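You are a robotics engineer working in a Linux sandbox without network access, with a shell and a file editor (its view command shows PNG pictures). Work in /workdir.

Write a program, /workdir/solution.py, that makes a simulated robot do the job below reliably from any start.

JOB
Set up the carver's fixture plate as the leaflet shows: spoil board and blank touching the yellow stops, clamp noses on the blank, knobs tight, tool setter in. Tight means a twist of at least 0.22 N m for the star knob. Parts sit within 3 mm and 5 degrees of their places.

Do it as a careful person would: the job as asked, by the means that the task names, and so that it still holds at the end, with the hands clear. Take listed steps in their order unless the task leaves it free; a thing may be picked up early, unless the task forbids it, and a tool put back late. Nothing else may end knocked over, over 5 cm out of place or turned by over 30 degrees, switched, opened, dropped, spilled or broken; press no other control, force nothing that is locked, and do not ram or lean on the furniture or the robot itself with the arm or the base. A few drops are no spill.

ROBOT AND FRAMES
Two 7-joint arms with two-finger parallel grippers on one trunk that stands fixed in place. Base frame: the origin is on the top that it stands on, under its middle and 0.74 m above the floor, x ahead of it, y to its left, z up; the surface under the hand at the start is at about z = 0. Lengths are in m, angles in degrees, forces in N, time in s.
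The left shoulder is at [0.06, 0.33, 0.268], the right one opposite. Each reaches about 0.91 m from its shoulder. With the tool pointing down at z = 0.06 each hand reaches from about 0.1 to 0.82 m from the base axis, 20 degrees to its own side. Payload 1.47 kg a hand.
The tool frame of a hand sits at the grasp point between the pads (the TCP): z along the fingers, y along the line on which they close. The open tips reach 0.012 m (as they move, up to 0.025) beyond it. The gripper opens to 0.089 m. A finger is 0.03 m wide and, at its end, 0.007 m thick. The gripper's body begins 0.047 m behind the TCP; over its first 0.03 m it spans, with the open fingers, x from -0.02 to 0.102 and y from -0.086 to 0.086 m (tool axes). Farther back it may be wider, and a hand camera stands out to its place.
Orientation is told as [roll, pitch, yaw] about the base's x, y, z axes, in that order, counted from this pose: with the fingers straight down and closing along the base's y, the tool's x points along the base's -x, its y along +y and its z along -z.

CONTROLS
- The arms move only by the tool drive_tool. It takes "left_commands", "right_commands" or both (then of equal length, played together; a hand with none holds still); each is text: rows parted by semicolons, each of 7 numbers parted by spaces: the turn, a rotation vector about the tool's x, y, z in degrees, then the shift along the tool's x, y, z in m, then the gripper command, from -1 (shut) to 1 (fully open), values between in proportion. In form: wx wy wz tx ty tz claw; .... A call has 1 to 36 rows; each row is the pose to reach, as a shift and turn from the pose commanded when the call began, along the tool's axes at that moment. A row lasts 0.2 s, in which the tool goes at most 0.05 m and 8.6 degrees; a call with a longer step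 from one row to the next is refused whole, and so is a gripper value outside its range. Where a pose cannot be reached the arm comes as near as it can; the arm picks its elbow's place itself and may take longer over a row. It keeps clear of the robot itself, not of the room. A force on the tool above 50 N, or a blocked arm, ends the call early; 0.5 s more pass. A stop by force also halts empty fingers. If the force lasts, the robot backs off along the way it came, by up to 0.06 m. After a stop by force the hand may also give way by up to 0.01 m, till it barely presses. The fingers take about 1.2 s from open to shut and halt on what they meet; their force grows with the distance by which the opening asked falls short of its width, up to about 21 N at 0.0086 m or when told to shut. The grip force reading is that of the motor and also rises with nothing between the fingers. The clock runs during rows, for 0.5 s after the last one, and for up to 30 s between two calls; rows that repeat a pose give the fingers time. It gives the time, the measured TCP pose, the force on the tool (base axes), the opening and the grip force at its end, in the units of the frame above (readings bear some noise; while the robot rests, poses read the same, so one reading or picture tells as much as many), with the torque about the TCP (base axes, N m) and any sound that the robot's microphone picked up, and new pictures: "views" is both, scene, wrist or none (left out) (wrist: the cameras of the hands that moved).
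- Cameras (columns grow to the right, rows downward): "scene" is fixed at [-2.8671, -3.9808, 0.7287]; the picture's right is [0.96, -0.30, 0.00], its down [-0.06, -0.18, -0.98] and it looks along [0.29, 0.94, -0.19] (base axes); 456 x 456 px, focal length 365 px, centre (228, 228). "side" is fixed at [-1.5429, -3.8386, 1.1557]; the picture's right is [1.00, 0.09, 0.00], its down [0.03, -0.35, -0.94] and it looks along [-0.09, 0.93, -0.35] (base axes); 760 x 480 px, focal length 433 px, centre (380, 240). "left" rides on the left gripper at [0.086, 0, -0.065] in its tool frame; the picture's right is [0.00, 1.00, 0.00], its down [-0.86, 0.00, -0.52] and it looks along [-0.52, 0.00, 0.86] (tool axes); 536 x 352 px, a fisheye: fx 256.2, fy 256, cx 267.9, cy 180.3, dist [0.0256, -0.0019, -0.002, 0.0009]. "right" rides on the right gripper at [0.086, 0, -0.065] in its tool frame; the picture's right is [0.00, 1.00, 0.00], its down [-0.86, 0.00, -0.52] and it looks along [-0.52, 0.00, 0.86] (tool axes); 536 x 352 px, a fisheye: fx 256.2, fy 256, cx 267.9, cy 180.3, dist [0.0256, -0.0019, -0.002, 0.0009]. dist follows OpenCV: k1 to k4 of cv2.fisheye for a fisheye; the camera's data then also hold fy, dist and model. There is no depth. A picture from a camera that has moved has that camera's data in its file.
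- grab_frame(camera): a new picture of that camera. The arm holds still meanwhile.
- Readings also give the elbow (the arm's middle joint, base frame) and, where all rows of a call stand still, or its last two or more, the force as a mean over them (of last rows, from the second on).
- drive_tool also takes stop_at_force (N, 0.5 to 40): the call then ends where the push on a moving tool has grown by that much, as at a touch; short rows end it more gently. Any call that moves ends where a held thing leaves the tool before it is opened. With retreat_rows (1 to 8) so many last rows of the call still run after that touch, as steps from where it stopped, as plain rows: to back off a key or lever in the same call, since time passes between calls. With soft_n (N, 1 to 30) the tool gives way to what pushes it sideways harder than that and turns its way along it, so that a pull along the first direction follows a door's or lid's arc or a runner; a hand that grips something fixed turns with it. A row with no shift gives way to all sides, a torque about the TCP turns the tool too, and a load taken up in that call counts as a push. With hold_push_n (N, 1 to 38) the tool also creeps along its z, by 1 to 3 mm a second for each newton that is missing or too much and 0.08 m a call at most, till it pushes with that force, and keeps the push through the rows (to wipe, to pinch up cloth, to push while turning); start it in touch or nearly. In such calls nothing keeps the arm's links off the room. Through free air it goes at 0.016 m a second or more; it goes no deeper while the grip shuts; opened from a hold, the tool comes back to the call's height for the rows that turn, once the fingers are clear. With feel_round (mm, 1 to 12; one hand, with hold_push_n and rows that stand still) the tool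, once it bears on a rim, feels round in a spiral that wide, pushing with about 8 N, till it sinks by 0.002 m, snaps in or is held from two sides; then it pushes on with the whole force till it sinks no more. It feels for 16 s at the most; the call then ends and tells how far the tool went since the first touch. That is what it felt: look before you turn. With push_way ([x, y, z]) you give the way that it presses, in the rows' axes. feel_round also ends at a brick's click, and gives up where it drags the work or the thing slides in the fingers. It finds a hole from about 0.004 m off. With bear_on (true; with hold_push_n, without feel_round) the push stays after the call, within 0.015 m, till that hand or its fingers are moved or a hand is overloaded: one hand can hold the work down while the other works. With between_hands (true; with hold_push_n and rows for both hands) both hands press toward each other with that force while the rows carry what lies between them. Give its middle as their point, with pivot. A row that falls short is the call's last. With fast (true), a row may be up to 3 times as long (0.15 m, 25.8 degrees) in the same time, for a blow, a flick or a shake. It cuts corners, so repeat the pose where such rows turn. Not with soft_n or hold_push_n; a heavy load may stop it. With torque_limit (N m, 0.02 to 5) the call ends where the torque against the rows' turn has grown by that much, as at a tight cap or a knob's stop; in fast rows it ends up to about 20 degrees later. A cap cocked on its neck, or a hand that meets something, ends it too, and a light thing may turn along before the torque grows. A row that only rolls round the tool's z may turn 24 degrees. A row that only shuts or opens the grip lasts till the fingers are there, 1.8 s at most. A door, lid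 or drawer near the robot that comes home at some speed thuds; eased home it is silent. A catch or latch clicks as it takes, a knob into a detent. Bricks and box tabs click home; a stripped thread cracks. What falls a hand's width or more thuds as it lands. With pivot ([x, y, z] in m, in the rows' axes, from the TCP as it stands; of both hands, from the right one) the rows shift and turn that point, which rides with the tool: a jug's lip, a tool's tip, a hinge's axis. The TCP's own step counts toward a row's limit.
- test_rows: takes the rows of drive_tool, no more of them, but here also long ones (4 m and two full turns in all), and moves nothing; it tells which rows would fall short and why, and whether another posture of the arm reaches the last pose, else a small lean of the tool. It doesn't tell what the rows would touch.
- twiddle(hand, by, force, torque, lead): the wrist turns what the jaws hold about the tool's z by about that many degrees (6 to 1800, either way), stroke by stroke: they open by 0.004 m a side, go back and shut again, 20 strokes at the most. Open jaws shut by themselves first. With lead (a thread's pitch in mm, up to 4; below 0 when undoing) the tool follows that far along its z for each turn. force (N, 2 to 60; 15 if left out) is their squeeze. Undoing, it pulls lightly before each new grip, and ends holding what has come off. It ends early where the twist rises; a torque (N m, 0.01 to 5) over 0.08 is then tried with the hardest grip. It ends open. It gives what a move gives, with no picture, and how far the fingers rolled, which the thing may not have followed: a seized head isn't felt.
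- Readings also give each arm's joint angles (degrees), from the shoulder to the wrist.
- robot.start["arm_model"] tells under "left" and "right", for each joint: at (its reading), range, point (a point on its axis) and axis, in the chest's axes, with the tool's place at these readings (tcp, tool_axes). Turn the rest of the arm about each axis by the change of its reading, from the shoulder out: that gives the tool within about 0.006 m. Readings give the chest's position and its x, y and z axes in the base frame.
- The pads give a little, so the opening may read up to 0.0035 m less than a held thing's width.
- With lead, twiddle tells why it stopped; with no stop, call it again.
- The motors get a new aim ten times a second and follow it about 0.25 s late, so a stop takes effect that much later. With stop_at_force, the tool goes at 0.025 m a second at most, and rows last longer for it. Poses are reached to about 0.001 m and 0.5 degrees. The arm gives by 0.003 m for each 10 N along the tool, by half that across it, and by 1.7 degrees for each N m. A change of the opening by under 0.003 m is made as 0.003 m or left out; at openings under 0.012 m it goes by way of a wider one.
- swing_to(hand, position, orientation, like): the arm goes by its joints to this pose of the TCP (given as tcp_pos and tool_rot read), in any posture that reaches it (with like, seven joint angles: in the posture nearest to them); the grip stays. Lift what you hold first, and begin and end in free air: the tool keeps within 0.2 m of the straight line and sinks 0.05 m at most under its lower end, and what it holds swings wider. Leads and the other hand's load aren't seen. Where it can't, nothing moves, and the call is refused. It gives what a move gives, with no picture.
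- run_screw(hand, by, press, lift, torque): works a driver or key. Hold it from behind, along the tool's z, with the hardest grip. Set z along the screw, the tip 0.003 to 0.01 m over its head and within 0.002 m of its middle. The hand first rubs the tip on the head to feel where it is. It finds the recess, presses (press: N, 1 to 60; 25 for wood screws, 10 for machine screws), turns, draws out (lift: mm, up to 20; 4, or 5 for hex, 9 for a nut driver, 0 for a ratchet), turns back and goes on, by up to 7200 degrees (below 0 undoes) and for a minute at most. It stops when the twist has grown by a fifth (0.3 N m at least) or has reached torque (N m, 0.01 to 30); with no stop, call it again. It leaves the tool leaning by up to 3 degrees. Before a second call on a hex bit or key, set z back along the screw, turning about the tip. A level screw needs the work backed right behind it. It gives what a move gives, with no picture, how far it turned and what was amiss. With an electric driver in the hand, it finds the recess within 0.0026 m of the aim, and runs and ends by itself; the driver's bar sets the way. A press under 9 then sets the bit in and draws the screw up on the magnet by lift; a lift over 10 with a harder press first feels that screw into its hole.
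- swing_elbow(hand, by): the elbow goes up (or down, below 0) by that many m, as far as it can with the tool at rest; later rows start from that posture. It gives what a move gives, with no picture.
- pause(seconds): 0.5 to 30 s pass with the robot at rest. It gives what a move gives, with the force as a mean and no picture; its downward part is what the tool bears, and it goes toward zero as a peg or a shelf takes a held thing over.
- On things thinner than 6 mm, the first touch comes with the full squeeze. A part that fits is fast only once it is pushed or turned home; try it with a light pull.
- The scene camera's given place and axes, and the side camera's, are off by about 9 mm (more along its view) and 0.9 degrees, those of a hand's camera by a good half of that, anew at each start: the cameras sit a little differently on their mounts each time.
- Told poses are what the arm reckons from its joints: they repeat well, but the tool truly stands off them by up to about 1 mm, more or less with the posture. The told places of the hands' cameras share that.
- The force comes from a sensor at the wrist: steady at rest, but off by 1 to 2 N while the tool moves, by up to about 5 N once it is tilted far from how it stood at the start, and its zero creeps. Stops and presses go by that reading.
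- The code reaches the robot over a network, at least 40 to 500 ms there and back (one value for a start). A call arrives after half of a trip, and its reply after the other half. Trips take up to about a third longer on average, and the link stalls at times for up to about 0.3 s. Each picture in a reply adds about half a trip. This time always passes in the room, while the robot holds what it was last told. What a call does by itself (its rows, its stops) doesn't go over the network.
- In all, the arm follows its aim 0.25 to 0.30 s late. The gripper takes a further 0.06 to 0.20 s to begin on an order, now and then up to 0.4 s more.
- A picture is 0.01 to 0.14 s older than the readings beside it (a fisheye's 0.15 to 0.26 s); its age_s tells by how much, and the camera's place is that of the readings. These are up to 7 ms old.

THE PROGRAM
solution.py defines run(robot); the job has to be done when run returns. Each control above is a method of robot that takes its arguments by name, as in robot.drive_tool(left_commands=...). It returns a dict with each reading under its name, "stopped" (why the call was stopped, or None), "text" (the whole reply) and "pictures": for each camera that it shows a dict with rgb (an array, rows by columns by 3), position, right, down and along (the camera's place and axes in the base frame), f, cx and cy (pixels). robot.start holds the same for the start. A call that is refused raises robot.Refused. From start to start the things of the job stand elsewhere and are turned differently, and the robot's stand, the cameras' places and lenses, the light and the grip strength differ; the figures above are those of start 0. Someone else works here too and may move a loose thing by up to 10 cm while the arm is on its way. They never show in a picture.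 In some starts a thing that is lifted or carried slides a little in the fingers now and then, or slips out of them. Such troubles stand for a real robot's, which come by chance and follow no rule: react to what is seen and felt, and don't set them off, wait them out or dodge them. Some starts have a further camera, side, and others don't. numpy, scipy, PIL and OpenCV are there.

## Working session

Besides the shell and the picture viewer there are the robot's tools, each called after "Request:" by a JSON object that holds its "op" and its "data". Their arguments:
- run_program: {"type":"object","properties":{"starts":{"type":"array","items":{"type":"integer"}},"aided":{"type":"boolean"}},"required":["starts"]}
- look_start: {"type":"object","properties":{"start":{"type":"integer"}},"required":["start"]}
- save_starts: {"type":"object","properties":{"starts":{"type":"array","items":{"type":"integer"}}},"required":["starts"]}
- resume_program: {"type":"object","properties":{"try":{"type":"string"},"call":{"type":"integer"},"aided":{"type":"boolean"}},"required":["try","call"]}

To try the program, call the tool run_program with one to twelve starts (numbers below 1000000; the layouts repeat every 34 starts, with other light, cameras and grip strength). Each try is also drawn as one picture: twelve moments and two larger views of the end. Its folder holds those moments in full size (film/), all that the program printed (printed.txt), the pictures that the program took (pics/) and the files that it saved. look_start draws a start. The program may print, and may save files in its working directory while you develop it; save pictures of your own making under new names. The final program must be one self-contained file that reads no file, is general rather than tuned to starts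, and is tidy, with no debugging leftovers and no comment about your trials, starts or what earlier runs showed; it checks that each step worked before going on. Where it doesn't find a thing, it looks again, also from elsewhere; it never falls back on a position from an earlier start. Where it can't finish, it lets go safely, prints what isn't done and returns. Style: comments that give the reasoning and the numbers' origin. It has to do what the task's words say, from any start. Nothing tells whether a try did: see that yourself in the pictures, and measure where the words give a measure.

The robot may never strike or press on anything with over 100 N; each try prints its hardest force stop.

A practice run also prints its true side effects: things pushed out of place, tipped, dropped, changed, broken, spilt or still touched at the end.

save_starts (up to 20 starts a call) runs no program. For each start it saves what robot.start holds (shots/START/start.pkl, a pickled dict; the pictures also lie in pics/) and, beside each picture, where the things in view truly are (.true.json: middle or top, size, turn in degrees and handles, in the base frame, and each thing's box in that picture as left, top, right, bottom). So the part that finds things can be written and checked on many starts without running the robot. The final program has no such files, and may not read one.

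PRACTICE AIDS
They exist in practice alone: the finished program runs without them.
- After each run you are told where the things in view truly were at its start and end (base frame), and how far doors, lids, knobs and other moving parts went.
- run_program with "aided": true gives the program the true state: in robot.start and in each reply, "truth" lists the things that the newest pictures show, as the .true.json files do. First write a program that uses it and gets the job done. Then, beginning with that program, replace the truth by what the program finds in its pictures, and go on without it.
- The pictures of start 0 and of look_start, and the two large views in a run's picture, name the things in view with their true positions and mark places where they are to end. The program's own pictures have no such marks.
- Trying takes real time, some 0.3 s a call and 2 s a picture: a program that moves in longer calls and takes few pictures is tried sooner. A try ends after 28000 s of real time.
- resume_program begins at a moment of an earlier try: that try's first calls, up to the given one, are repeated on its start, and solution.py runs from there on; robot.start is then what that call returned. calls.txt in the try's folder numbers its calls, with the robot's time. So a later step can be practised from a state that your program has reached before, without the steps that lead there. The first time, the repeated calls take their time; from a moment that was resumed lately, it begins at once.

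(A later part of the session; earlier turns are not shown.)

Request:
{"op": "run_program", "data": {"starts": [208,209,210,211,212,213,214,215]}}

```text
start 208: the program ran to its end; ended at 1254 s after 421 calls; force stops 0; side effects: none; picture: runs/036_start208/film.png
truly, at the start (base frame, m): yellow stop middle [0.548, 0.063, 0.018], turned -154.0 degrees; red heel post middle [0.655, 0.131, 0.021], turned 87.0 degrees; blue strap clamp middle [0.437, -0.309, 0.005], turned 57.0 degrees; yellow stop middle [0.478, -0.004, 0.018], turned -26.0 degrees; red heel post middle [0.472, -0.059, 0.021], turned -170.0 degrees; blue strap clamp middle [0.374, -0.426, 0.005], turned -168.0 degrees; yellow stop middle [0.587, 0.096, 0.018], turned -123.0 degrees; red heel post middle [0.248, 0.139, 0.021], turned -121.0 degrees; blue strap clamp middle [0.31, -0.301, 0.005], turned 118.0 degrees; spoil board middle [0.116, 0.136, 0.005], turned -128.0 degrees; thick carving blank middle [0.347, 0.173, 0.009], turned -85.0 degrees; green tool setter middle [0.21, -0.448, 0.016], turned 65.0 degrees; star knob middle [0.171, -0.033, 0.012], turned 109.0 degrees; star knob middle [0.422, -0.522, 0.012], turned 63.0 degrees; star knob middle [0.188, -0.247, 0.012], turned -52.0 degrees; drilled post block middle [0.453, 0.173, 0.01], turned -90.0 degrees
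truly, at the end (base frame, m): yellow stop middle [0.37, -0.152, 0.023], turned 118.0 degrees; red heel post middle [0.421, -0.102, 0.026], turned 15.0 degrees; blue strap clamp middle [0.274, -0.054, 0.051], turned -90.0 degrees; yellow stop middle [0.333, -0.003, 0.023], turned 11.0 degrees; red heel post middle [0.245, -0.15, 0.026], turned -153.0 degrees; blue strap clamp middle [0.274, -0.15, 0.051], turned -90.0 degrees; yellow stop middle [0.37, -0.052, 0.023], turned -79.0 degrees; red heel post middle [0.245, -0.054, 0.026], turned -126.0 degrees; blue strap clamp middle [0.393, -0.101, 0.051], turned 90.0 degrees; spoil board middle [0.334, -0.102, 0.023], turned 90.0 degrees; thick carving blank middle [0.334, -0.102, 0.037], turned -90.0 degrees; green tool setter middle [0.404, -0.21, 0.026], turned 114.0 degrees; star knob middle [0.383, -0.102, 0.067], turned -58.0 degrees; star knob middle [0.283, -0.054, 0.067], turned -92.0 degrees; star knob middle [0.283, -0.15, 0.067], turned 102.0 degrees
spoil board: it does not sit in the fingers as planned.
The fixture is set up.

start 209: the program ran to its end; ended at 1399 s after 466 calls; force stops 0; side effects: none; picture: runs/036_start209/film.png
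truly, at the start (base frame, m): yellow stop middle [0.625, 0.459, 0.018], turned 171.0 degrees; red heel post middle [0.274, 0.592, 0.021], turned 77.0 degrees; blue strap clamp middle [0.365, 0.004, 0.005], turned 139.0 degrees; yellow stop middle [0.286, 0.388, 0.018], turned -77.0 degrees; red heel post middle [0.502, 0.616, 0.021], turned -141.0 degrees; blue strap clamp middle [0.489, -0.104, 0.005], turned -52.0 degrees; yellow stop middle [0.292, 0.487, 0.018], turned -137.0 degrees; red heel post middle [0.489, 0.323, 0.021], turned -8.0 degrees; blue strap clamp middle [0.301, -0.11, 0.005], turned 40.0 degrees; spoil board middle [0.171, 0.531, 0.005], turned 109.0 degrees; thick carving blank middle [0.351, 0.451, 0.009], turned -88.0 degrees; green tool setter middle [0.485, 0.01, 0.016], turned 172.0 degrees; star knob middle [0.131, 0.06, 0.012], turned -3.0 degrees; star knob middle [0.341, -0.182, 0.012], turned -5.0 degrees; star knob middle [0.201, -0.22, 0.012], turned 7.0 degrees; leaflet middle [0.629, 0.207, 0.133], turned -89.0 degrees
truly, at the end (base frame, m): yellow stop middle [0.37, 0.248, 0.023], turned 100.0 degrees; red heel post middle [0.421, 0.198, 0.026], turned -96.0 degrees; blue strap clamp middle [0.273, 0.15, 0.051], turned -90.0 degrees; yellow stop middle [0.37, 0.148, 0.023], turned -98.0 degrees; red heel post middle [0.245, 0.246, 0.026], turned 179.0 degrees; blue strap clamp middle [0.275, 0.246, 0.051], turned -90.0 degrees; yellow stop middle [0.333, 0.297, 0.023], turned 158.0 degrees; red heel post middle [0.245, 0.15, 0.026], turned -109.0 degrees; blue strap clamp middle [0.393, 0.198, 0.051], turned 90.0 degrees; spoil board middle [0.334, 0.199, 0.023], turned 90.0 degrees; thick carving blank middle [0.334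, 0.198, 0.037], turned -90.0 degrees; green tool setter middle [0.404, 0.091, 0.026], turned -169.0 degrees; star knob middle [0.383, 0.198, 0.067], turned 125.0 degrees; star knob middle [0.283, 0.246, 0.067], turned 104.0 degrees; star knob middle [0.283, 0.15, 0.067], turned 175.0 degrees
spoil board: the hand met something on its way down.
The fixture is set up.

start 210: the program ran to its end; ended at 1265 s after 440 calls; force stops 0; side effects: none; picture: runs/036_start210/film.png
truly, at the start (base frame, m): yellow stop middle [0.175, 0.247, 0.018], turned 16.0 degrees; red heel post middle [0.476, 0.299, 0.021], turned 48.0 degrees; blue strap clamp middle [0.525, -0.173, 0.005], turned -96.0 degrees; yellow stop middle [0.532, 0.575, 0.018], turned -29.0 degrees; red heel post middle [0.611, 0.441, 0.021], turned -145.0 degrees; blue strap clamp middle [0.145, -0.034, 0.005], turned -143.0 degrees; yellow stop middle [0.225, 0.542, 0.018], turned 14.0 degrees; red heel post middle [0.265, 0.588, 0.021], turned -178.0 degrees; blue strap clamp middle [0.152, 0.055, 0.005], turned 105.0 degrees; spoil board middle [0.134, 0.511, 0.005], turned 99.0 degrees; thick carving blank middle [0.347, 0.487, 0.009], turned -90.0 degrees; green tool setter middle [0.31, -0.169, 0.016], turned -71.0 degrees; star knob middle [0.29, -0.107, 0.012], turned -9.0 degrees; star knob middle [0.277, -0.234, 0.012], turned 109.0 degrees; star knob middle [0.478, -0.241, 0.012], turned 169.0 degrees; leaflet middle [0.615, 0.147, 0.133], turned -93.0 degrees
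truly, at the end (base frame, m): yellow stop middle [0.37, 0.148, 0.023], turned 17.0 degrees; red heel post middle [0.245, 0.246, 0.026], turned -5.0 degrees; blue strap clamp middle [0.275, 0.15, 0.051], turned -90.0 degrees; red heel post middle [0.421, 0.198, 0.026], turned 91.0 degrees; blue strap clamp middle [0.275, 0.246, 0.051], turned -90.0 degrees; yellow stop middle [0.37, 0.248, 0.023], turned -73.0 degrees; red heel post middle [0.245, 0.15, 0.026], turned -88.0 degrees; blue strap clamp middle [0.392, 0.199, 0.051], turned 90.0 degrees; spoil board middle [0.334, 0.198, 0.023], turned 90.0 degrees; thick carving blank middle [0.334, 0.198, 0.037], turned 90.0 degrees; green tool setter middle [0.403, 0.089, 0.026], turned -51.0 degrees; star knob middle [0.383, 0.198, 0.067], turned 166.0 degrees; star knob middle [0.283, 0.15, 0.067], turned -111.0 degrees; star knob middle [0.283, 0.246, 0.067], turned -74.0 degrees
red heel post: the fingers did not close on it.
The fixture is set up.

start 211: the program ran to its end; ended at 1293 s after 419 calls; force stops 0; side effects: none; picture: runs/036_start211/film.png
truly, at the start (base frame, m): yellow stop middle [0.18, 0.275, 0.018], turned -3.0 degrees; red heel post middle [0.521, 0.375, 0.021], turned -147.0 degrees; blue strap clamp middle [0.327, -0.397, 0.005], turned 128.0 degrees; yellow stop middle [0.329, 0.43, 0.018], turned -92.0 degrees; red heel post middle [0.549, 0.253, 0.021], turned -101.0 degrees; blue strap clamp middle [0.157, -0.256, 0.005], turned 76.0 degrees; yellow stop middle [0.489, 0.119, 0.018], turned 89.0 degrees; red heel post middle [0.473, -0.031, 0.021], turned 60.0 degrees; blue strap clamp middle [0.187, -0.466, 0.005], turned -71.0 degrees; spoil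 board middle [0.146, 0.168, 0.005], turned 18.0 degrees; thick carving blank middle [0.358, 0.285, 0.009], turned -90.0 degrees; green tool setter middle [0.165, -0.178, 0.016], turned 31.0 degrees; star knob middle [0.454, -0.177, 0.012], turned 1.0 degrees; star knob middle [0.436, -0.273, 0.012], turned 151.0 degrees; star knob middle [0.28, -0.249, 0.012], turned -96.0 degrees; leaflet middle [0.613, -0.046, 0.133], turned -91.0 degrees
truly, at the end (base frame, m): yellow stop middle [0.37, 0.048, 0.023], turned -34.0 degrees; red heel post middle [0.421, -0.002, 0.026], turned 152.0 degrees; blue strap clamp middle [0.274, 0.047, 0.051], turned -90.0 degrees; yellow stop middle [0.333, 0.097, 0.023], turned -167.0 degrees; red heel post middle [0.245, 0.046, 0.026], turned -166.0 degrees; blue strap clamp middle [0.392, -0.002, 0.051], turned 90.0 degrees; yellow stop middle [0.37, -0.052, 0.023], turned 79.0 degrees; red heel post middle [0.245, -0.05, 0.026], turned 78.0 degrees; blue strap clamp middle [0.275, -0.05, 0.051], turned -90.0 degrees; spoil board middle [0.334, -0.001, 0.023], turned 90.0 degrees; thick carving blank middle [0.334, -0.002, 0.037], turned -90.0 degrees; green tool setter middle [0.403, -0.11, 0.026], turned -14.0 degrees; star knob middle [0.283, 0.046, 0.067], turned -12.0 degrees; star knob middle [0.283, -0.05, 0.067], turned -49.0 degrees; star knob middle [0.383, -0.002, 0.067], turned -70.0 degrees
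star knob: it does not meet the stud's tip.
The fixture is set up.

start 212: the program ran to its end; ended at 1456 s after 459 calls; force stops 0; side effects: none; picture: runs/036_start212/film.png
truly, at the start (base frame, m): yellow stop middle [0.159, 0.202, 0.018], turned 51.0 degrees; red heel post middle [0.339, 0.407, 0.021], turned -87.0 degrees; blue strap clamp middle [0.181, -0.409, 0.005], turned 140.0 degrees; yellow stop middle [0.463, 0.46, 0.018], turned 124.0 degrees; red heel post middle [0.536, 0.378, 0.011], turned -8.0 degrees; blue strap clamp middle [0.361, -0.495, 0.005], turned -49.0 degrees; yellow stop middle [0.466, 0.389, 0.018], turned -129.0 degrees; red heel post middle [0.18, 0.152, 0.021], turned 97.0 degrees; blue strap clamp middle [0.394, -0.213, 0.005], turned -53.0 degrees; spoil board middle [0.267, 0.266, 0.005], turned -90.0 degrees; thick carving blank middle [0.38, 0.278, 0.009], turned -109.0 degrees; green tool setter middle [0.349, -0.32, 0.016], turned -35.0 degrees; star knob middle [0.297, -0.226, 0.012], turned 36.0 degrees; star knob middle [0.457, -0.312, 0.012], turned 107.0 degrees; star knob middle [0.14, -0.208, 0.012], turned -55.0 degrees; leaflet middle [0.609, -0.107, 0.133], turned -87.0 degrees
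truly, at the end (base frame, m): yellow stop middle [0.37, -0.052, 0.023], turned 72.0 degrees; red heel post middle [0.421, -0.002, 0.026], turned -163.0 degrees; blue strap clamp middle [0.274, -0.05, 0.051], turned -90.0 degrees; yellow stop middle [0.333, 0.097, 0.023], turned 86.0 degrees; blue strap clamp middle [0.275, 0.046, 0.051], turned -90.0 degrees; yellow stop middle [0.37, 0.049, 0.023], turned 144.0 degrees; red heel post middle [0.245, 0.047, 0.026], turned 26.0 degrees; blue strap clamp middle [0.392, -0.002, 0.051], turned 90.0 degrees; thick carving blank middle [0.334, -0.002, 0.037], turned -90.0 degrees; green tool setter middle [0.403, -0.109, 0.026], turned 35.0 degrees; star knob middle [0.383, -0.002, 0.067], turned 164.0 degrees; star knob middle [0.283, 0.046, 0.067], turned -117.0 degrees; star knob middle [0.283, -0.05, 0.067], turned 39.0 degrees
The fixture is set up.

start 213: the program ran to its end; ended at 1432 s after 468 calls; force stops 0; side effects: none; picture: runs/036_start213/film.png
truly, at the start (base frame, m): yellow stop middle [0.282, 0.478, 0.018], turned -88.0 degrees; red heel post middle [0.365, 0.526, 0.021], turned 118.0 degrees; blue strap clamp middle [0.473, 0.059, 0.005], turned -3.0 degrees; yellow stop middle [0.096, 0.123, 0.018], turned -95.0 degrees; red heel post middle [0.114, 0.259, 0.021], turned -60.0 degrees; blue strap clamp middle [0.427, -0.242, 0.005], turned 66.0 degrees; yellow stop middle [0.552, 0.37, 0.018], turned 87.0 degrees; red heel post middle [0.199, 0.298, 0.021], turned -155.0 degrees; blue strap clamp middle [0.126, -0.077, 0.005], turned 94.0 degrees; spoil board middle [0.272, 0.352, 0.005], turned -88.0 degrees; thick carving blank middle [0.354, 0.385, 0.009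], turned -87.0 degrees; green tool setter middle [0.444, -0.085, 0.016], turned 160.0 degrees; star knob middle [0.224, -0.108, 0.012], turned -46.0 degrees; star knob middle [0.364, -0.126, 0.012], turned 165.0 degrees; star knob middle [0.163, -0.198, 0.012], turned 75.0 degrees; drilled post block middle [0.453, 0.373, 0.01], turned -90.0 degrees
truly, at the end (base frame, m): yellow stop middle [0.37, 0.148, 0.023], turned 160.0 degrees; red heel post middle [0.421, 0.098, 0.026], turned 148.0 degrees; blue strap clamp middle [0.274, 0.05, 0.051], turned -90.0 degrees; yellow stop middle [0.37, 0.048, 0.023], turned -113.0 degrees; red heel post middle [0.245, 0.05, 0.026], turned -80.0 degrees; blue strap clamp middle [0.274, 0.145, 0.051], turned -90.0 degrees; red heel post middle [0.245, 0.146, 0.026], turned 173.0 degrees; blue strap clamp middle [0.393, 0.099, 0.051], turned 90.0 degrees; spoil board middle [0.334, 0.099, 0.023], turned 90.0 degrees; thick carving blank middle [0.334, 0.099, 0.037], turned -90.0 degrees; green tool setter middle [0.404, -0.011, 0.026], turned 126.0 degrees; star knob middle [0.383, 0.098, 0.067], turned 92.0 degrees; star knob middle [0.283, 0.146, 0.067], turned -61.0 degrees; star knob middle [0.283, 0.05, 0.067], turned 145.0 degrees
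blank: the fingers did not close on it.
The fixture is set up.

start 214: the program ran to its end; ended at 1315 s after 439 calls; force stops 0; side effects: none; picture: runs/036_start214/film.png
truly, at the start (base frame, m): yellow stop middle [0.584, 0.189, 0.018], turned -169.0 degrees; red heel post middle [0.545, 0.129, 0.021], turned -126.0 degrees; blue strap clamp middle [0.334, -0.345, 0.005], turned -70.0 degrees; yellow stop middle [0.086, -0.024, 0.018], turned 5.0 degrees; red heel post middle [0.47, -0.07, 0.021], turned 36.0 degrees; blue strap clamp middle [0.143, -0.104, 0.005], turned -120.0 degrees; yellow stop middle [0.536, 0.324, 0.018], turned -65.0 degrees; red heel post middle [0.143, 0.016, 0.021], turned -116.0 degrees; blue strap clamp middle [0.574, -0.417, 0.005], turned 65.0 degrees; spoil board middle [0.163, 0.19, 0.005], turned 80.0 degrees; thick carving blank middle [0.291, 0.187, 0.009], turned -87.0 degrees; green tool setter middle [0.175, -0.312, 0.016], turned 22.0 degrees; star knob middle [0.485, -0.433, 0.012], turned 88.0 degrees; star knob middle [0.231, -0.416, 0.012], turned -26.0 degrees; star knob middle [0.33, -0.482, 0.012], turned 145.0 degrees; drilled post block middle [0.453, 0.173, 0.01], turned -90.0 degrees
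truly, at the end (base frame, m): yellow stop middle [0.37, -0.051, 0.023], turned 146.0 degrees; red heel post middle [0.421, -0.102, 0.026], turned 124.0 degrees; blue strap clamp middle [0.275, -0.054, 0.051], turned -91.0 degrees; yellow stop middle [0.37, -0.152, 0.023], turned -113.0 degrees; red heel post middle [0.245, -0.15, 0.026], turned 14.0 degrees; blue strap clamp middle [0.392, -0.102, 0.051], turned 90.0 degrees; yellow stop middle [0.333, -0.003, 0.023], turned -177.0 degrees; red heel post middle [0.245, -0.054, 0.026], turned -128.0 degrees; blue strap clamp middle [0.274, -0.15, 0.051], turned -90.0 degrees; spoil board middle [0.334, -0.101, 0.023], turned -90.0 degrees; thick carving blank middle [0.334, -0.101, 0.037], turned -90.0 degrees; green tool setter middle [0.403, -0.21, 0.026], turned 15.0 degrees; star knob middle [0.283, -0.054, 0.067], turned -75.0 degrees; star knob middle [0.283, -0.15, 0.067], turned 101.0 degrees; star knob middle [0.383, -0.102, 0.067], turned 3.0 degrees
The fixture is set up.

start 215: the program ran to its end; ended at 1220 s after 412 calls; force stops 0; side effects: none; picture: runs/036_start215/film.png
truly, at the start (base frame, m): yellow stop middle [0.097, 0.196, 0.018], turned 4.0 degrees; red heel post middle [0.49, 0.448, 0.021], turned -110.0 degrees; blue strap clamp middle [0.426, -0.042, 0.005], turned 180.0 degrees; yellow stop middle [0.475, 0.366, 0.018], turned -75.0 degrees; red heel post middle [0.396, 0.554, 0.021], turned 140.0 degrees; blue strap clamp middle [0.383, -0.258, 0.005], turned -26.0 degrees; yellow stop middle [0.11, 0.24, 0.018], turned -83.0 degrees; red heel post middle [0.444, 0.12, 0.021], turned 23.0 degrees; blue strap clamp middle [0.127, -0.06, 0.005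], turned -73.0 degrees; spoil board middle [0.072, 0.476, 0.005], turned -18.0 degrees; thick carving blank middle [0.308, 0.435, 0.009], turned -93.0 degrees; green tool setter middle [0.315, -0.238, 0.016], turned 168.0 degrees; star knob middle [0.175, -0.186, 0.012], turned 24.0 degrees; star knob middle [0.252, -0.076, 0.012], turned -27.0 degrees; star knob middle [0.429, -0.142, 0.012], turned 48.0 degrees; leaflet middle [0.572, 0.118, 0.133], turned -90.0 degrees
truly, at the end (base frame, m): yellow stop middle [0.32, 0.199, 0.023], turned 42.0 degrees; red heel post middle [0.371, 0.148, 0.026], turned 87.0 degrees; blue strap clamp middle [0.343, 0.148, 0.051], turned 90.0 degrees; blue strap clamp middle [0.223, 0.196, 0.051], turned -90.0 degrees; yellow stop middle [0.32, 0.099, 0.023], turned -56.0 degrees; red heel post middle [0.195, 0.1, 0.026], turned 12.0 degrees; blue strap clamp middle [0.224, 0.1, 0.051], turned -90.0 degrees; spoil board middle [0.284, 0.149, 0.023], turned 90.0 degrees; thick carving blank middle [0.284, 0.148, 0.037], turned 90.0 degrees; green tool setter middle [0.353, 0.039, 0.026], turned 147.0 degrees; star knob middle [0.233, 0.1, 0.067], turned 148.0 degrees; star knob middle [0.333, 0.148, 0.067], turned 79.0 degrees; star knob middle [0.233, 0.196, 0.067], turned -166.0 degrees
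The fixture is set up.
```

```bash
cd /workdir && python3 - <<'EOF'
import glob,cv2,numpy as np,os
ims=[]
for r in sorted(glob.glob('runs/036_*')):
    p=sorted(glob.glob(r+'/pics/*.png'),key=lambda p:int(os.path.basename(p).split('_')[0]))[-1]
    i=cv2.imread(p); cv2.putText(i,r[5:],(60,14),0,.45,(0,255,255),1); ims.append(i)
ims.append(ims[0]*0)
cv2.imwrite('v/end0.png',np.vstack([np.hstack(ims[k:k+3]) for k in (0,3,6)]))
EOF
grep -c . runs/036_start211/calls.txt; grep -n twiddle runs/036_start211/calls.txt | tr '\n' ';'; ls runs/036_start211/pics | grep png | tr '\n' ' '
```

```text
418
345:345 713.9 s twiddle;346:346 778.4 s twiddle;347:347 825.0 s twiddle;348:348 837.6 s twiddle;368:368 924.2 s twiddle;369:369 989.7 s twiddle;370:370 1028.4 s twiddle;371:371 1041.3 s twiddle;391:391 1136.2 s twiddle;392:392 1200.7 s twiddle;393:393 1228.5 s twiddle;394:394 1240.8 s twiddle;000_left.png 000_right.png 000_scene.png 000_side.png 004_right.png 006_right.png 009_right.png 011_right.png 015_left.png 018_left.png 020_left.png 023_left.png 025_left.png 028_left.png 031_left.png 034_left.png 036_left.png 040_left.png 045_left.png 053_left.png 058_left.png 067_left.png 071_left.png 079_left.png 083_left.png 092_left.png 096_left.png 103_left.png 108_left.png 116_left.png 123_right.png 130_right.png 134_right.png 137_right.png 162_right.png 164_right.png 168_right.png 170_right.png 177_right.png 181_right.png 210_right.png 212_right.png 218_left.png 224_left.png 228_left.png 236_left.png 241_left.png 247_left.png 251_left.png 259_left.png 262_left.png 269_left.png 273_left.png 280_left.png 283_left.png 289_left.png 293_left.png 301_left.png 304_right.png 309_right.png 314_right.png 321_right.png 324_right.png 326_right.png 333_right.png 337_right.png 345_right.png 348_right.png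 354_right.png 358_right.png 360_right.png 367_right.png 369_right.png 375_right.png 378_right.png 385_right.png 389_right.png 402_right.png 405_right.png 411_right.png 415_right.png 429_right.png 432_right.png 438_right.png 442_right.png 454_right.png 457_right.png 463_right.png 468_right.png 474_right.png 
```

View /workdir/v/end0.png

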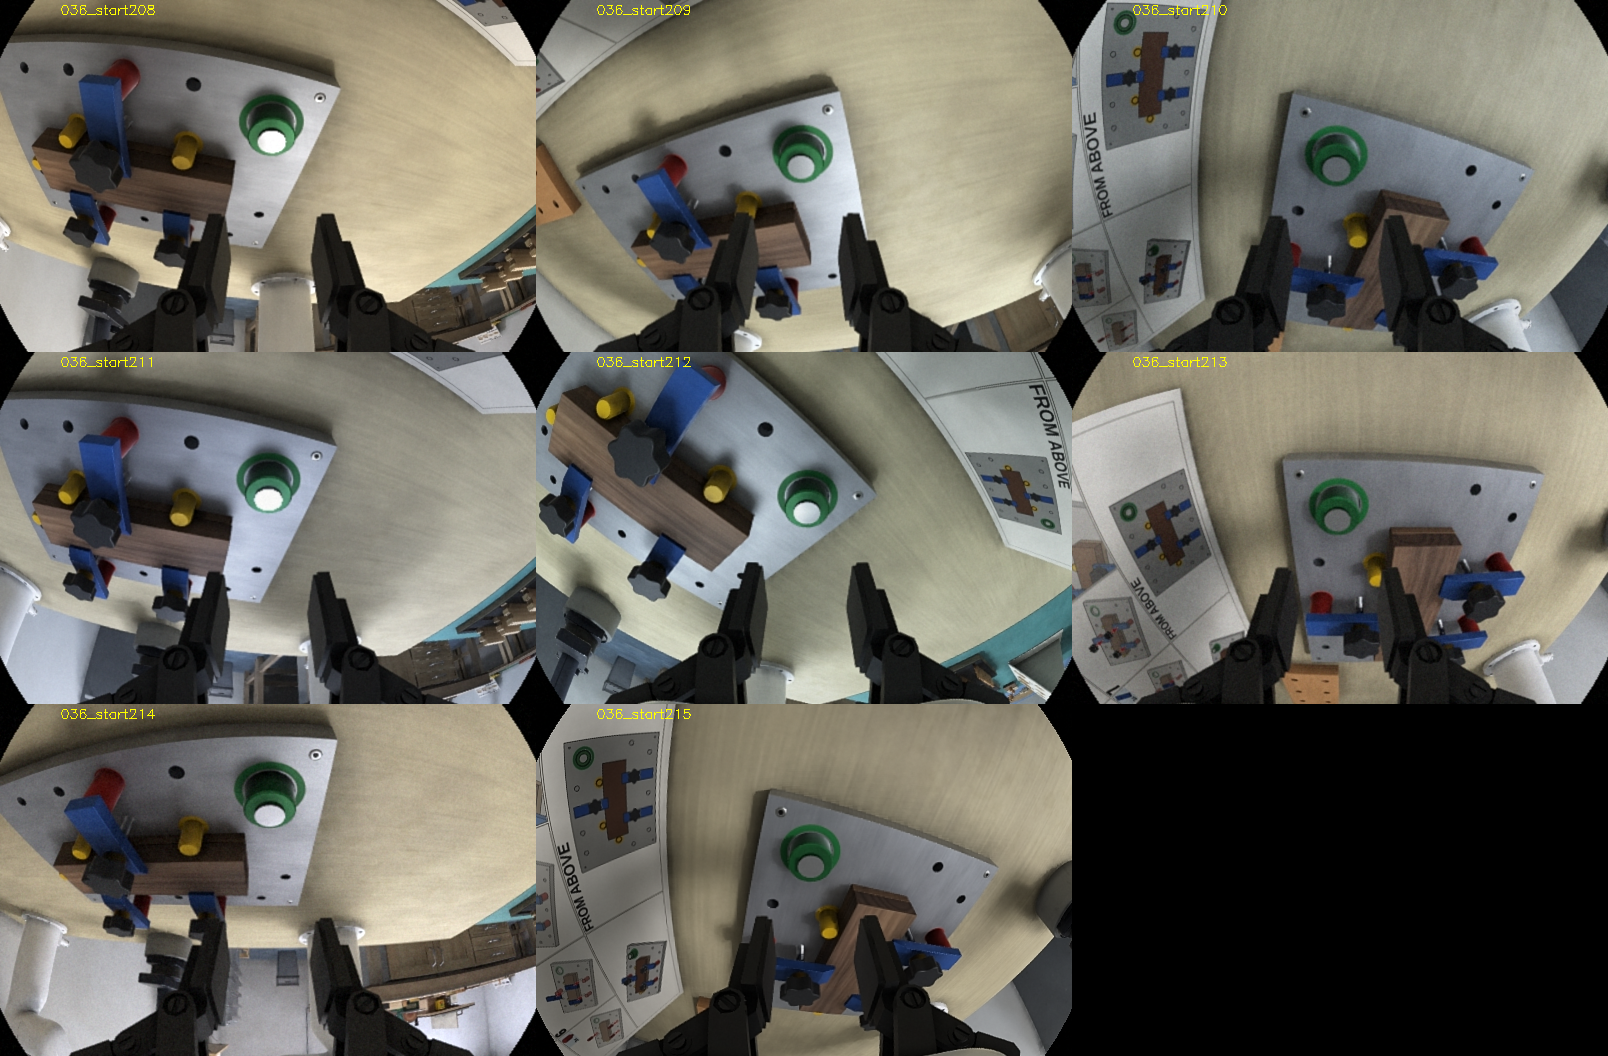

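```bash
cd /workdir && python3 - <<'EOF'
import glob,cv2,numpy as np,os
r='runs/036_start211'
ims=[]
for n in (354,358,360,367,369,375,378,385,389):
    i=cv2.imread(glob.glob(r+'/pics/%03d_*.png'%n)[0]); cv2.putText(i,str(n),(60,14),0,.45,(0,255,255),1); ims.append(i)
cv2.imwrite('v/p.png',np.vstack([np.hstack(ims[k:k+3]) for k in (0,3,6)]))
EOF
sed -n 312,348p runs/036_start211/calls.txt | tr '\n' ';'
```

```text
312 605.1 s drive_tool;313 606.4 s swing_to;314 607.5 s drive_tool;315 607.9 s test_rows;316 610.4 s drive_tool;317 611.5 s drive_tool;318 612.6 s drive_tool;319 617.0 s swing_to;320 618.1 s drive_tool;321 619.4 s swing_to;322 620.5 s drive_tool;323 620.9 s test_rows;324 625.8 s drive_tool;325 627.9 s drive_tool;326 629.4 s drive_tool;327 630.9 s drive_tool;328 632.0 s drive_tool;329 635.3 s swing_to;330 636.4 s drive_tool;331 637.5 s drive_tool;332 638.9 s swing_to;333 639.1 s test_rows;334 643.6 s drive_tool;335 645.3 s drive_tool;336 647.0 s drive_tool;337 648.1 s drive_tool;338 649.8 s drive_tool;339 651.3 s drive_tool;340 653.0 s swing_to;341 654.1 s drive_tool;342 654.4 s test_rows;343 656.9 s drive_tool;344 658.4 s drive_tool;345 713.9 s twiddle;346 778.4 s twiddle;347 825.0 s twiddle;348 837.6 s twiddle;
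```

View /workdir/v/p.png

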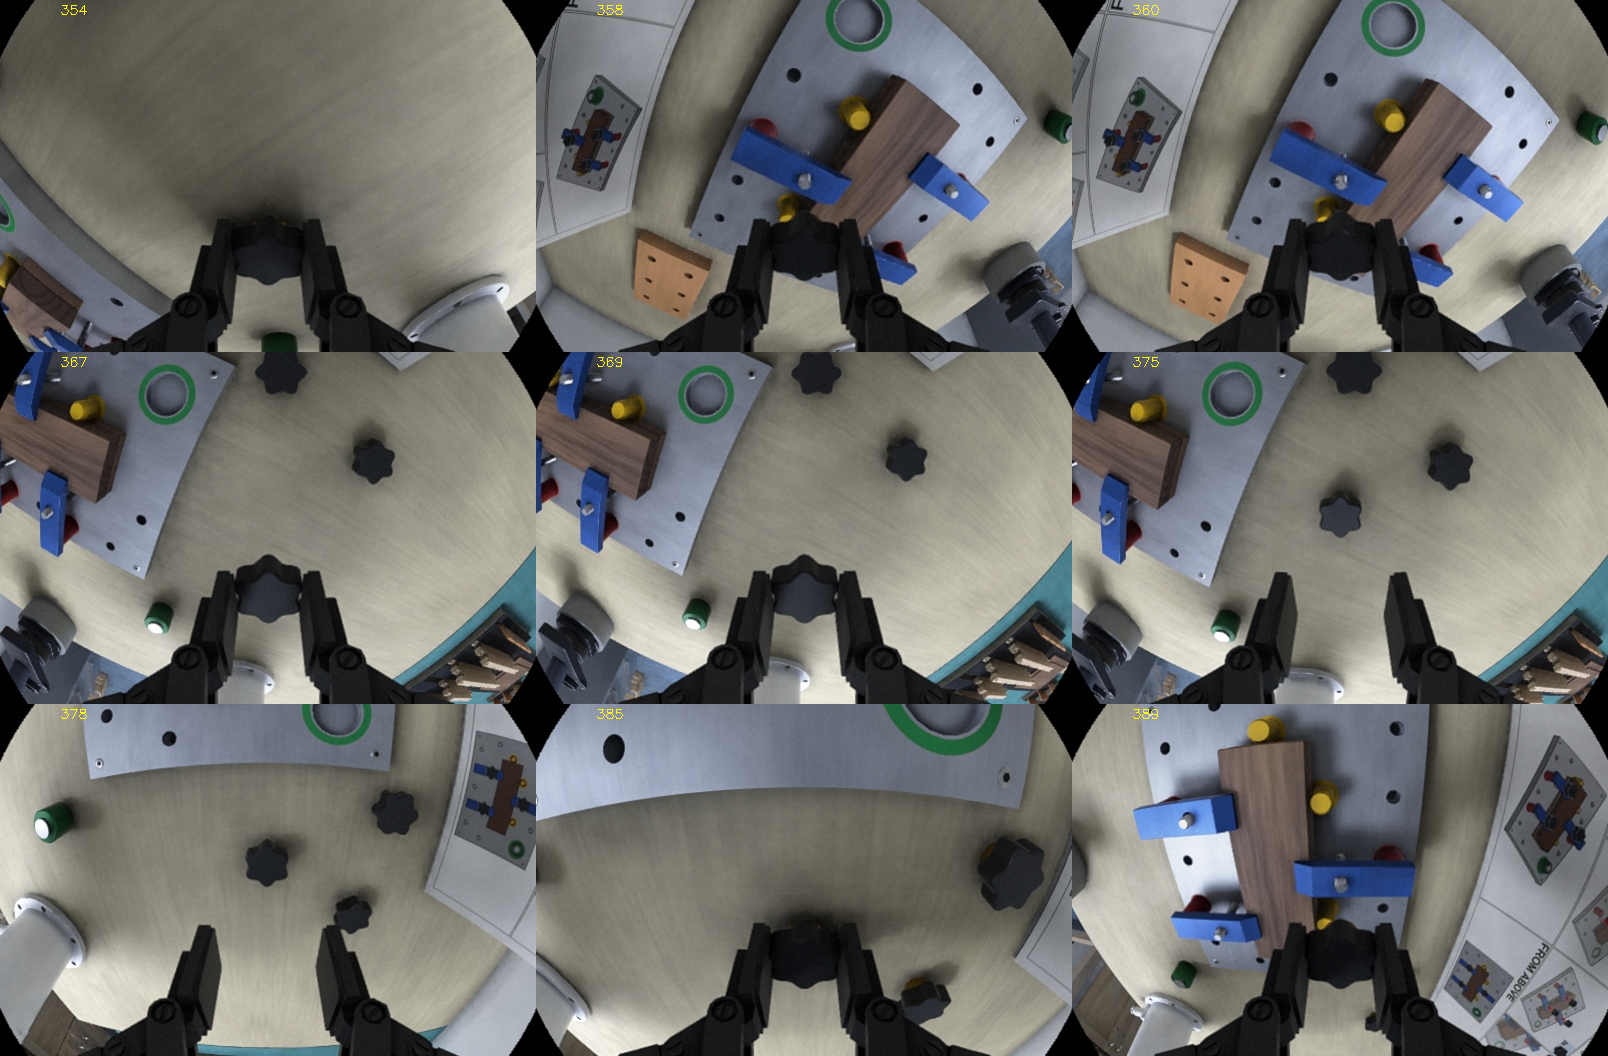

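Request:
{"op": "run_program", "data": {"starts": [216,217,218,219,220,221,222,223]}}

```text
start 216: the program ran to its end; ended at 1332 s after 480 calls; force stops 0; side effects: none; picture: runs/037_start216/film.png
truly, at the start (base frame, m): yellow stop middle [0.331, 0.477, 0.018], turned -31.0 degrees; red heel post middle [0.198, 0.308, 0.021], turned -177.0 degrees; blue strap clamp middle [0.043, -0.103, 0.005], turned -97.0 degrees; yellow stop middle [0.514, 0.318, 0.018], turned -162.0 degrees; red heel post middle [0.165, 0.379, 0.011], turned -63.0 degrees; blue strap clamp middle [0.431, -0.047, 0.005], turned -27.0 degrees; yellow stop middle [0.157, 0.096, 0.018], turned -163.0 degrees; red heel post middle [0.424, 0.181, 0.021], turned 20.0 degrees; blue strap clamp middle [0.351, -0.265, 0.005], turned 153.0 degrees; spoil board middle [0.062, 0.168, 0.005], turned -121.0 degrees; thick carving blank middle [0.289, 0.329, 0.009], turned -91.0 degrees; green tool setter middle [0.35, -0.169, 0.016], turned -152.0 degrees; star knob middle [0.221, -0.311, 0.012], turned 58.0 degrees; star knob middle [0.225, -0.16, 0.012], turned -20.0 degrees; star knob middle [0.095, -0.202, 0.012], turned -105.0 degrees; drilled post block middle [0.403, 0.323, 0.01], turned -90.0 degrees
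truly, at the end (base frame, m): yellow stop middle [0.32, 0.098, 0.023], turned 176.0 degrees; red heel post middle [0.195, 0.097, 0.026], turned 169.0 degrees; blue strap clamp middle [0.224, 0.0, 0.051], turned -90.0 degrees; red heel post middle [0.195, 0.0, 0.026], turned -4.0 degrees; blue strap clamp middle [0.343, 0.048, 0.051], turned 90.0 degrees; yellow stop middle [0.32, -0.001, 0.023], turned 164.0 degrees; red heel post middle [0.371, 0.049, 0.026], turned -59.0 degrees; blue strap clamp middle [0.224, 0.096, 0.051], turned -90.0 degrees; spoil board middle [0.284, 0.049, 0.023], turned -90.0 degrees; thick carving blank middle [0.284, 0.049, 0.037], turned -90.0 degrees; green tool setter middle [0.352, -0.06, 0.026], turned -146.0 degrees; star knob middle [0.233, 0.096, 0.067], turned -105.0 degrees; star knob middle [0.333, 0.048, 0.067], turned 165.0 degrees; star knob middle [0.233, 0.0, 0.067], turned 12.0 degrees
strap clamp: no hand can get at it.
The fixture is set up.

start 217: the program ran to its end; ended at 1488 s after 456 calls; force stops 0; side effects: none; picture: runs/037_start217/film.png
truly, at the start (base frame, m): yellow stop middle [0.479, -0.017, 0.018], turned -153.0 degrees; red heel post middle [0.518, 0.209, 0.021], turned 13.0 degrees; blue strap clamp middle [0.166, -0.091, 0.005], turned 157.0 degrees; yellow stop middle [0.154, 0.096, 0.018], turned -10.0 degrees; red heel post middle [0.272, 0.214, 0.021], turned -159.0 degrees; blue strap clamp middle [0.162, -0.248, 0.005], turned -144.0 degrees; yellow stop middle [0.224, 0.082, 0.018], turned 43.0 degrees; red heel post middle [0.501, 0.311, 0.021], turned -29.0 degrees; blue strap clamp middle [0.32, -0.386, 0.005], turned -36.0 degrees; spoil board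 middle [0.115, 0.179, 0.005], turned 0.0 degrees; thick carving blank middle [0.349, 0.219, 0.009], turned -91.0 degrees; green tool setter middle [0.312, -0.472, 0.016], turned -73.0 degrees; star knob middle [0.415, -0.58, 0.012], turned 175.0 degrees; star knob middle [0.233, -0.514, 0.012], turned 151.0 degrees; star knob middle [0.509, -0.46, 0.012], turned -130.0 degrees; drilled post block middle [0.453, 0.173, 0.01], turned -90.0 degrees
truly, at the end (base frame, m): yellow stop middle [0.37, -0.152, 0.023], turned 170.0 degrees; red heel post middle [0.421, -0.102, 0.026], turned 2.0 degrees; blue strap clamp middle [0.273, -0.054, 0.051], turned -90.0 degrees; yellow stop middle [0.37, -0.052, 0.023], turned -11.0 degrees; red heel post middle [0.245, -0.15, 0.026], turned -170.0 degrees; blue strap clamp middle [0.275, -0.149, 0.051], turned -90.0 degrees; yellow stop middle [0.333, -0.003, 0.023], turned 65.0 degrees; red heel post middle [0.245, -0.054, 0.026], turned -99.0 degrees; blue strap clamp middle [0.392, -0.101, 0.051], turned 90.0 degrees; spoil board middle [0.334, -0.101, 0.023], turned -90.0 degrees; thick carving blank middle [0.334, -0.102, 0.037], turned -90.0 degrees; green tool setter middle [0.402, -0.209, 0.026], turned -8.0 degrees; star knob middle [0.283, -0.054, 0.067], turned 59.0 degrees; star knob middle [0.283, -0.15, 0.067], turned -34.0 degrees; star knob middle [0.383, -0.102, 0.067], turned -165.0 degrees
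The fixture is set up.

start 218: the program ran to its end; ended at 1463 s after 447 calls; force stops 0; side effects: none; picture: runs/037_start218/film.png
truly, at the start (base frame, m): yellow stop middle [0.444, 0.397, 0.018], turned 16.0 degrees; red heel post middle [0.31, 0.394, 0.021], turned 93.0 degrees; blue strap clamp middle [0.39, -0.226, 0.005], turned -64.0 degrees; yellow stop middle [0.499, 0.115, 0.018], turned 66.0 degrees; red heel post middle [0.539, 0.301, 0.021], turned -21.0 degrees; blue strap clamp middle [0.478, -0.281, 0.005], turned 165.0 degrees; yellow stop middle [0.539, 0.253, 0.018], turned -32.0 degrees; red heel post middle [0.481, 0.052, 0.011], turned 89.0 degrees; blue strap clamp middle [0.244, -0.259, 0.005], turned -163.0 degrees; spoil board middle [0.181, 0.253, 0.005], turned -98.0 degrees; thick carving blank middle [0.357, 0.27, 0.009], turned -88.0 degrees; green tool setter middle [0.407, -0.453, 0.016], turned 178.0 degrees; star knob middle [0.271, -0.5, 0.012], turned -14.0 degrees; star knob middle [0.185, -0.132, 0.012], turned -61.0 degrees; star knob middle [0.491, -0.044, 0.012], turned -146.0 degrees; drilled post block middle [0.453, 0.273, 0.01], turned -90.0 degrees
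truly, at the end (base frame, m): yellow stop middle [0.333, 0.097, 0.023], turned 37.0 degrees; red heel post middle [0.421, -0.002, 0.026], turned 3.0 degrees; blue strap clamp middle [0.392, -0.002, 0.051], turned 90.0 degrees; yellow stop middle [0.37, 0.049, 0.023], turned -34.0 degrees; blue strap clamp middle [0.274, -0.049, 0.051], turned -90.0 degrees; yellow stop middle [0.37, -0.051, 0.023], turned -93.0 degrees; red heel post middle [0.245, -0.05, 0.026], turned 94.0 degrees; blue strap clamp middle [0.275, 0.045, 0.051], turned -90.0 degrees; spoil board middle [0.334, -0.001, 0.023], turned 90.0 degrees; thick carving blank middle [0.334, -0.001, 0.037], turned -91.0 degrees; green tool setter middle [0.403, -0.11, 0.026], turned -134.0 degrees; star knob middle [0.283, -0.05, 0.067], turned -155.0 degrees; star knob middle [0.383, -0.002, 0.067], turned -117.0 degrees; star knob middle [0.283, 0.046, 0.067], turned -28.0 degrees
The fixture is set up.

start 219: the program ran to its end; ended at 1218 s after 378 calls; force stops 0; side effects: none; picture: runs/037_start219/film.png
truly, at the start (base frame, m): yellow stop middle [0.489, 0.345, 0.018], turned -159.0 degrees; red heel post middle [0.184, 0.293, 0.021], turned -63.0 degrees; blue strap clamp middle [0.101, 0.078, 0.005], turned -134.0 degrees; yellow stop middle [0.466, 0.598, 0.018], turned -122.0 degrees; red heel post middle [0.476, 0.191, 0.021], turned 7.0 degrees; blue strap clamp middle [0.421, -0.233, 0.005], turned -68.0 degrees; yellow stop middle [0.142, 0.231, 0.018], turned -133.0 degrees; red heel post middle [0.572, 0.425, 0.021], turned 35.0 degrees; blue strap clamp middle [0.206, -0.138, 0.005], turned -67.0 degrees; spoil board middle [0.153, 0.529, 0.005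], turned 129.0 degrees; thick carving blank middle [0.322, 0.521, 0.009], turned -87.0 degrees; green tool setter middle [0.339, -0.24, 0.016], turned 63.0 degrees; star knob middle [0.285, -0.032, 0.012], turned -23.0 degrees; star knob middle [0.392, -0.308, 0.012], turned -158.0 degrees; star knob middle [0.351, -0.118, 0.012], turned -52.0 degrees; leaflet middle [0.62, 0.103, 0.133], turned -93.0 degrees
truly, at the end (base frame, m): yellow stop middle [0.37, 0.249, 0.023], turned 131.0 degrees; red heel post middle [0.245, 0.247, 0.026], turned -65.0 degrees; blue strap clamp middle [0.392, 0.199, 0.051], turned 90.0 degrees; yellow stop middle [0.333, 0.297, 0.023], turned 169.0 degrees; red heel post middle [0.245, 0.15, 0.026], turned -31.0 degrees; blue strap clamp middle [0.275, 0.15, 0.051], turned -90.0 degrees; yellow stop middle [0.37, 0.148, 0.023], turned -145.0 degrees; red heel post middle [0.421, 0.198, 0.026], turned -69.0 degrees; blue strap clamp middle [0.274, 0.247, 0.051], turned -90.0 degrees; spoil board middle [0.334, 0.199, 0.023], turned 90.0 degrees; thick carving blank middle [0.334, 0.199, 0.037], turned -90.0 degrees; green tool setter middle [0.403, 0.091, 0.026], turned 121.0 degrees; star knob middle [0.383, 0.198, 0.067], turned 140.0 degrees; star knob middle [0.283, 0.246, 0.067], turned -14.0 degrees; star knob middle [0.283, 0.15, 0.067], turned -118.0 degrees
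The fixture is set up.

start 220: the program ran to its end; ended at 1293 s after 430 calls; force stops 0; side effects: none; picture: runs/037_start220/film.png
truly, at the start (base frame, m): yellow stop middle [0.154, 0.052, 0.018], turned 21.0 degrees; red heel post middle [0.222, 0.154, 0.021], turned 1.0 degrees; blue strap clamp middle [0.331, -0.365, 0.005], turned -38.0 degrees; yellow stop middle [0.576, 0.262, 0.018], turned -117.0 degrees; red heel post middle [0.275, 0.291, 0.021], turned -72.0 degrees; blue strap clamp middle [0.539, -0.506, 0.005], turned -31.0 degrees; yellow stop middle [0.49, 0.296, 0.018], turned 54.0 degrees; red heel post middle [0.329, 0.078, 0.011], turned -180.0 degrees; blue strap clamp middle [0.447, -0.296, 0.005], turned 9.0 degrees; spoil board middle [0.158, 0.168, 0.005], turned -93.0 degrees; thick carving blank middle [0.351, 0.232, 0.009], turned -88.0 degrees; green tool setter middle [0.187, -0.338, 0.016], turned -106.0 degrees; star knob middle [0.467, -0.124, 0.012], turned 64.0 degrees; star knob middle [0.342, -0.469, 0.012], turned 118.0 degrees; star knob middle [0.385, -0.553, 0.012], turned 39.0 degrees; leaflet middle [0.619, -0.165, 0.133], turned -93.0 degrees
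truly, at the end (base frame, m): yellow stop middle [0.37, -0.152, 0.023], turned -12.0 degrees; red heel post middle [0.245, -0.054, 0.026], turned 16.0 degrees; blue strap clamp middle [0.393, -0.102, 0.051], turned 90.0 degrees; yellow stop middle [0.333, -0.003, 0.023], turned 124.0 degrees; blue strap clamp middle [0.275, -0.15, 0.051], turned -90.0 degrees; yellow stop middle [0.37, -0.052, 0.023], turned -13.0 degrees; red heel post middle [0.245, -0.15, 0.026], turned -104.0 degrees; blue strap clamp middle [0.274, -0.054, 0.051], turned -91.0 degrees; spoil board middle [0.334, -0.101, 0.023], turned 90.0 degrees; thick carving blank middle [0.334, -0.102, 0.037], turned -91.0 degrees; green tool setter middle [0.404, -0.21, 0.026], turned -74.0 degrees; star knob middle [0.383, -0.102, 0.067], turned -178.0 degrees; star knob middle [0.283, -0.054, 0.067], turned -45.0 degrees; star knob middle [0.283, -0.15, 0.067], turned -143.0 degrees
The fixture is set up.

start 221: the program ran to its end; ended at 1295 s after 395 calls; force stops 0; side effects: none; picture: runs/037_start221/film.png
truly, at the start (base frame, m): yellow stop middle [0.595, 0.12, 0.018], turned -84.0 degrees; red heel post middle [0.073, 0.182, 0.021], turned -52.0 degrees; blue strap clamp middle [0.228, -0.293, 0.005], turned -104.0 degrees; yellow stop middle [0.193, -0.002, 0.018], turned 154.0 degrees; red heel post middle [0.487, -0.115, 0.021], turned 0.0 degrees; blue strap clamp middle [0.296, -0.561, 0.005], turned -144.0 degrees; yellow stop middle [0.484, 0.055, 0.018], turned -138.0 degrees; red heel post middle [0.432, 0.063, 0.021], turned 55.0 degrees; blue strap clamp middle [0.075, -0.478, 0.005], turned 14.0 degrees; spoil board middle [0.258, 0.173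, 0.005], turned -89.0 degrees; thick carving blank middle [0.335, 0.182, 0.009], turned -93.0 degrees; green tool setter middle [0.194, -0.589, 0.016], turned 101.0 degrees; star knob middle [0.489, -0.01, 0.012], turned 171.0 degrees; star knob middle [0.16, -0.084, 0.012], turned -71.0 degrees; star knob middle [0.308, -0.311, 0.012], turned -63.0 degrees; drilled post block middle [0.453, 0.173, 0.01], turned -90.0 degrees
truly, at the end (base frame, m): yellow stop middle [0.333, -0.003, 0.023], turned 126.0 degrees; red heel post middle [0.245, -0.053, 0.026], turned -157.0 degrees; blue strap clamp middle [0.392, -0.102, 0.051], turned 90.0 degrees; yellow stop middle [0.37, -0.152, 0.023], turned 146.0 degrees; red heel post middle [0.245, -0.15, 0.026], turned -15.0 degrees; blue strap clamp middle [0.274, -0.053, 0.051], turned -90.0 degrees; yellow stop middle [0.37, -0.052, 0.023], turned -168.0 degrees; blue strap clamp middle [0.274, -0.149, 0.051], turned -90.0 degrees; spoil board middle [0.334, -0.102, 0.023], turned -90.0 degrees; thick carving blank middle [0.334, -0.102, 0.037], turned -90.0 degrees; green tool setter middle [0.403, -0.21, 0.026], turned -46.0 degrees; star knob middle [0.283, -0.054, 0.067], turned -106.0 degrees; star knob middle [0.383, -0.102, 0.067], turned 75.0 degrees; star knob middle [0.283, -0.15, 0.067], turned 55.0 degrees
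The fixture is set up.

start 222: the program ran to its end; ended at 1479 s after 493 calls; force stops 0; side effects: none; picture: runs/037_start222/film.png
truly, at the start (base frame, m): yellow stop middle [0.399, 0.113, 0.018], turned -29.0 degrees; red heel post middle [0.354, 0.422, 0.021], turned -142.0 degrees; blue strap clamp middle [0.18, -0.454, 0.005], turned -48.0 degrees; yellow stop middle [0.189, 0.298, 0.018], turned 7.0 degrees; red heel post middle [0.539, 0.311, 0.011], turned 82.0 degrees; blue strap clamp middle [0.499, -0.433, 0.005], turned -108.0 degrees; yellow stop middle [0.095, -0.028, 0.018], turned -160.0 degrees; red heel post middle [0.451, -0.016, 0.021], turned -111.0 degrees; blue strap clamp middle [0.425, -0.158, 0.005], turned -149.0 degrees; spoil board middle [0.209, 0.23, 0.005], turned -104.0 degrees; thick carving blank middle [0.32, 0.255, 0.009], turned -90.0 degrees; green tool setter middle [0.195, -0.251, 0.016], turned 87.0 degrees; star knob middle [0.305, -0.344, 0.012], turned -90.0 degrees; star knob middle [0.092, -0.436, 0.012], turned 27.0 degrees; star knob middle [0.407, -0.317, 0.012], turned 144.0 degrees; drilled post block middle [0.441, 0.25, 0.01], turned -99.0 degrees
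truly, at the end (base frame, m): red heel post middle [0.371, -0.052, 0.026], turned 92.0 degrees; blue strap clamp middle [0.224, -0.1, 0.051], turned -90.0 degrees; yellow stop middle [0.32, -0.002, 0.023], turned 34.0 degrees; red heel post middle [0.195, -0.1, 0.026], turned 138.0 degrees; blue strap clamp middle [0.224, -0.003, 0.051], turned -91.0 degrees; yellow stop middle [0.32, -0.102, 0.023], turned -76.0 degrees; red heel post middle [0.195, -0.004, 0.026], turned 66.0 degrees; blue strap clamp middle [0.343, -0.052, 0.051], turned 90.0 degrees; spoil board middle [0.284, -0.051, 0.023], turned 90.0 degrees; thick carving blank middle [0.284, -0.051, 0.037], turned -90.0 degrees; green tool setter middle [0.354, -0.16, 0.026], turned 28.0 degrees; star knob middle [0.233, -0.004, 0.067], turned 16.0 degrees; star knob middle [0.233, -0.1, 0.067], turned -81.0 degrees; star knob middle [0.333, -0.052, 0.067], turned 165.0 degrees
The fixture is set up.

start 223: the program ran to its end; ended at 1395 s after 469 calls; force stops 0; side effects: none; picture: runs/037_start223/film.png
truly, at the start (base frame, m): yellow stop middle [0.595, 0.344, 0.018], turned -89.0 degrees; red heel post middle [0.535, 0.44, 0.021], turned 7.0 degrees; blue strap clamp middle [0.398, -0.139, 0.005], turned 63.0 degrees; yellow stop middle [0.472, 0.471, 0.018], turned -144.0 degrees; red heel post middle [0.439, 0.139, 0.021], turned -64.0 degrees; blue strap clamp middle [0.254, -0.303, 0.005], turned 89.0 degrees; yellow stop middle [0.416, 0.245, 0.018], turned -106.0 degrees; red heel post middle [0.154, 0.317, 0.021], turned 163.0 degrees; blue strap clamp middle [0.091, -0.074, 0.005], turned -138.0 degrees; spoil board middle [0.282, 0.548, 0.005],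 turned 25.0 degrees; thick carving blank middle [0.274, 0.369, 0.009], turned -94.0 degrees; green tool setter middle [0.287, -0.101, 0.016], turned -155.0 degrees; star knob middle [0.166, -0.139, 0.012], turned -2.0 degrees; star knob middle [0.131, -0.23, 0.012], turned 97.0 degrees; star knob middle [0.126, 0.007, 0.012], turned 2.0 degrees; drilled post block middle [0.403, 0.373, 0.01], turned -90.0 degrees
truly, at the end (base frame, m): yellow stop middle [0.283, 0.197, 0.023], turned -170.0 degrees; red heel post middle [0.371, 0.098, 0.026], turned -24.0 degrees; blue strap clamp middle [0.342, 0.098, 0.051], turned 90.0 degrees; yellow stop middle [0.32, 0.148, 0.023], turned 110.0 degrees; red heel post middle [0.195, 0.146, 0.026], turned -162.0 degrees; blue strap clamp middle [0.223, 0.05, 0.051], turned -90.0 degrees; yellow stop middle [0.32, 0.048, 0.023], turned -130.0 degrees; red heel post middle [0.195, 0.05, 0.026], turned 73.0 degrees; blue strap clamp middle [0.224, 0.146, 0.051], turned -91.0 degrees; spoil board middle [0.284, 0.099, 0.023], turned -90.0 degrees; thick carving blank middle [0.283, 0.098, 0.037], turned -90.0 degrees; green tool setter middle [0.354, -0.01, 0.026], turned -92.0 degrees; star knob middle [0.333, 0.098, 0.067], turned 169.0 degrees; star knob middle [0.233, 0.05, 0.067], turned 90.0 degrees; star knob middle [0.233, 0.146, 0.067], turned -128.0 degrees
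star knob: the fingers did not close on it.
The fixture is set up.
```

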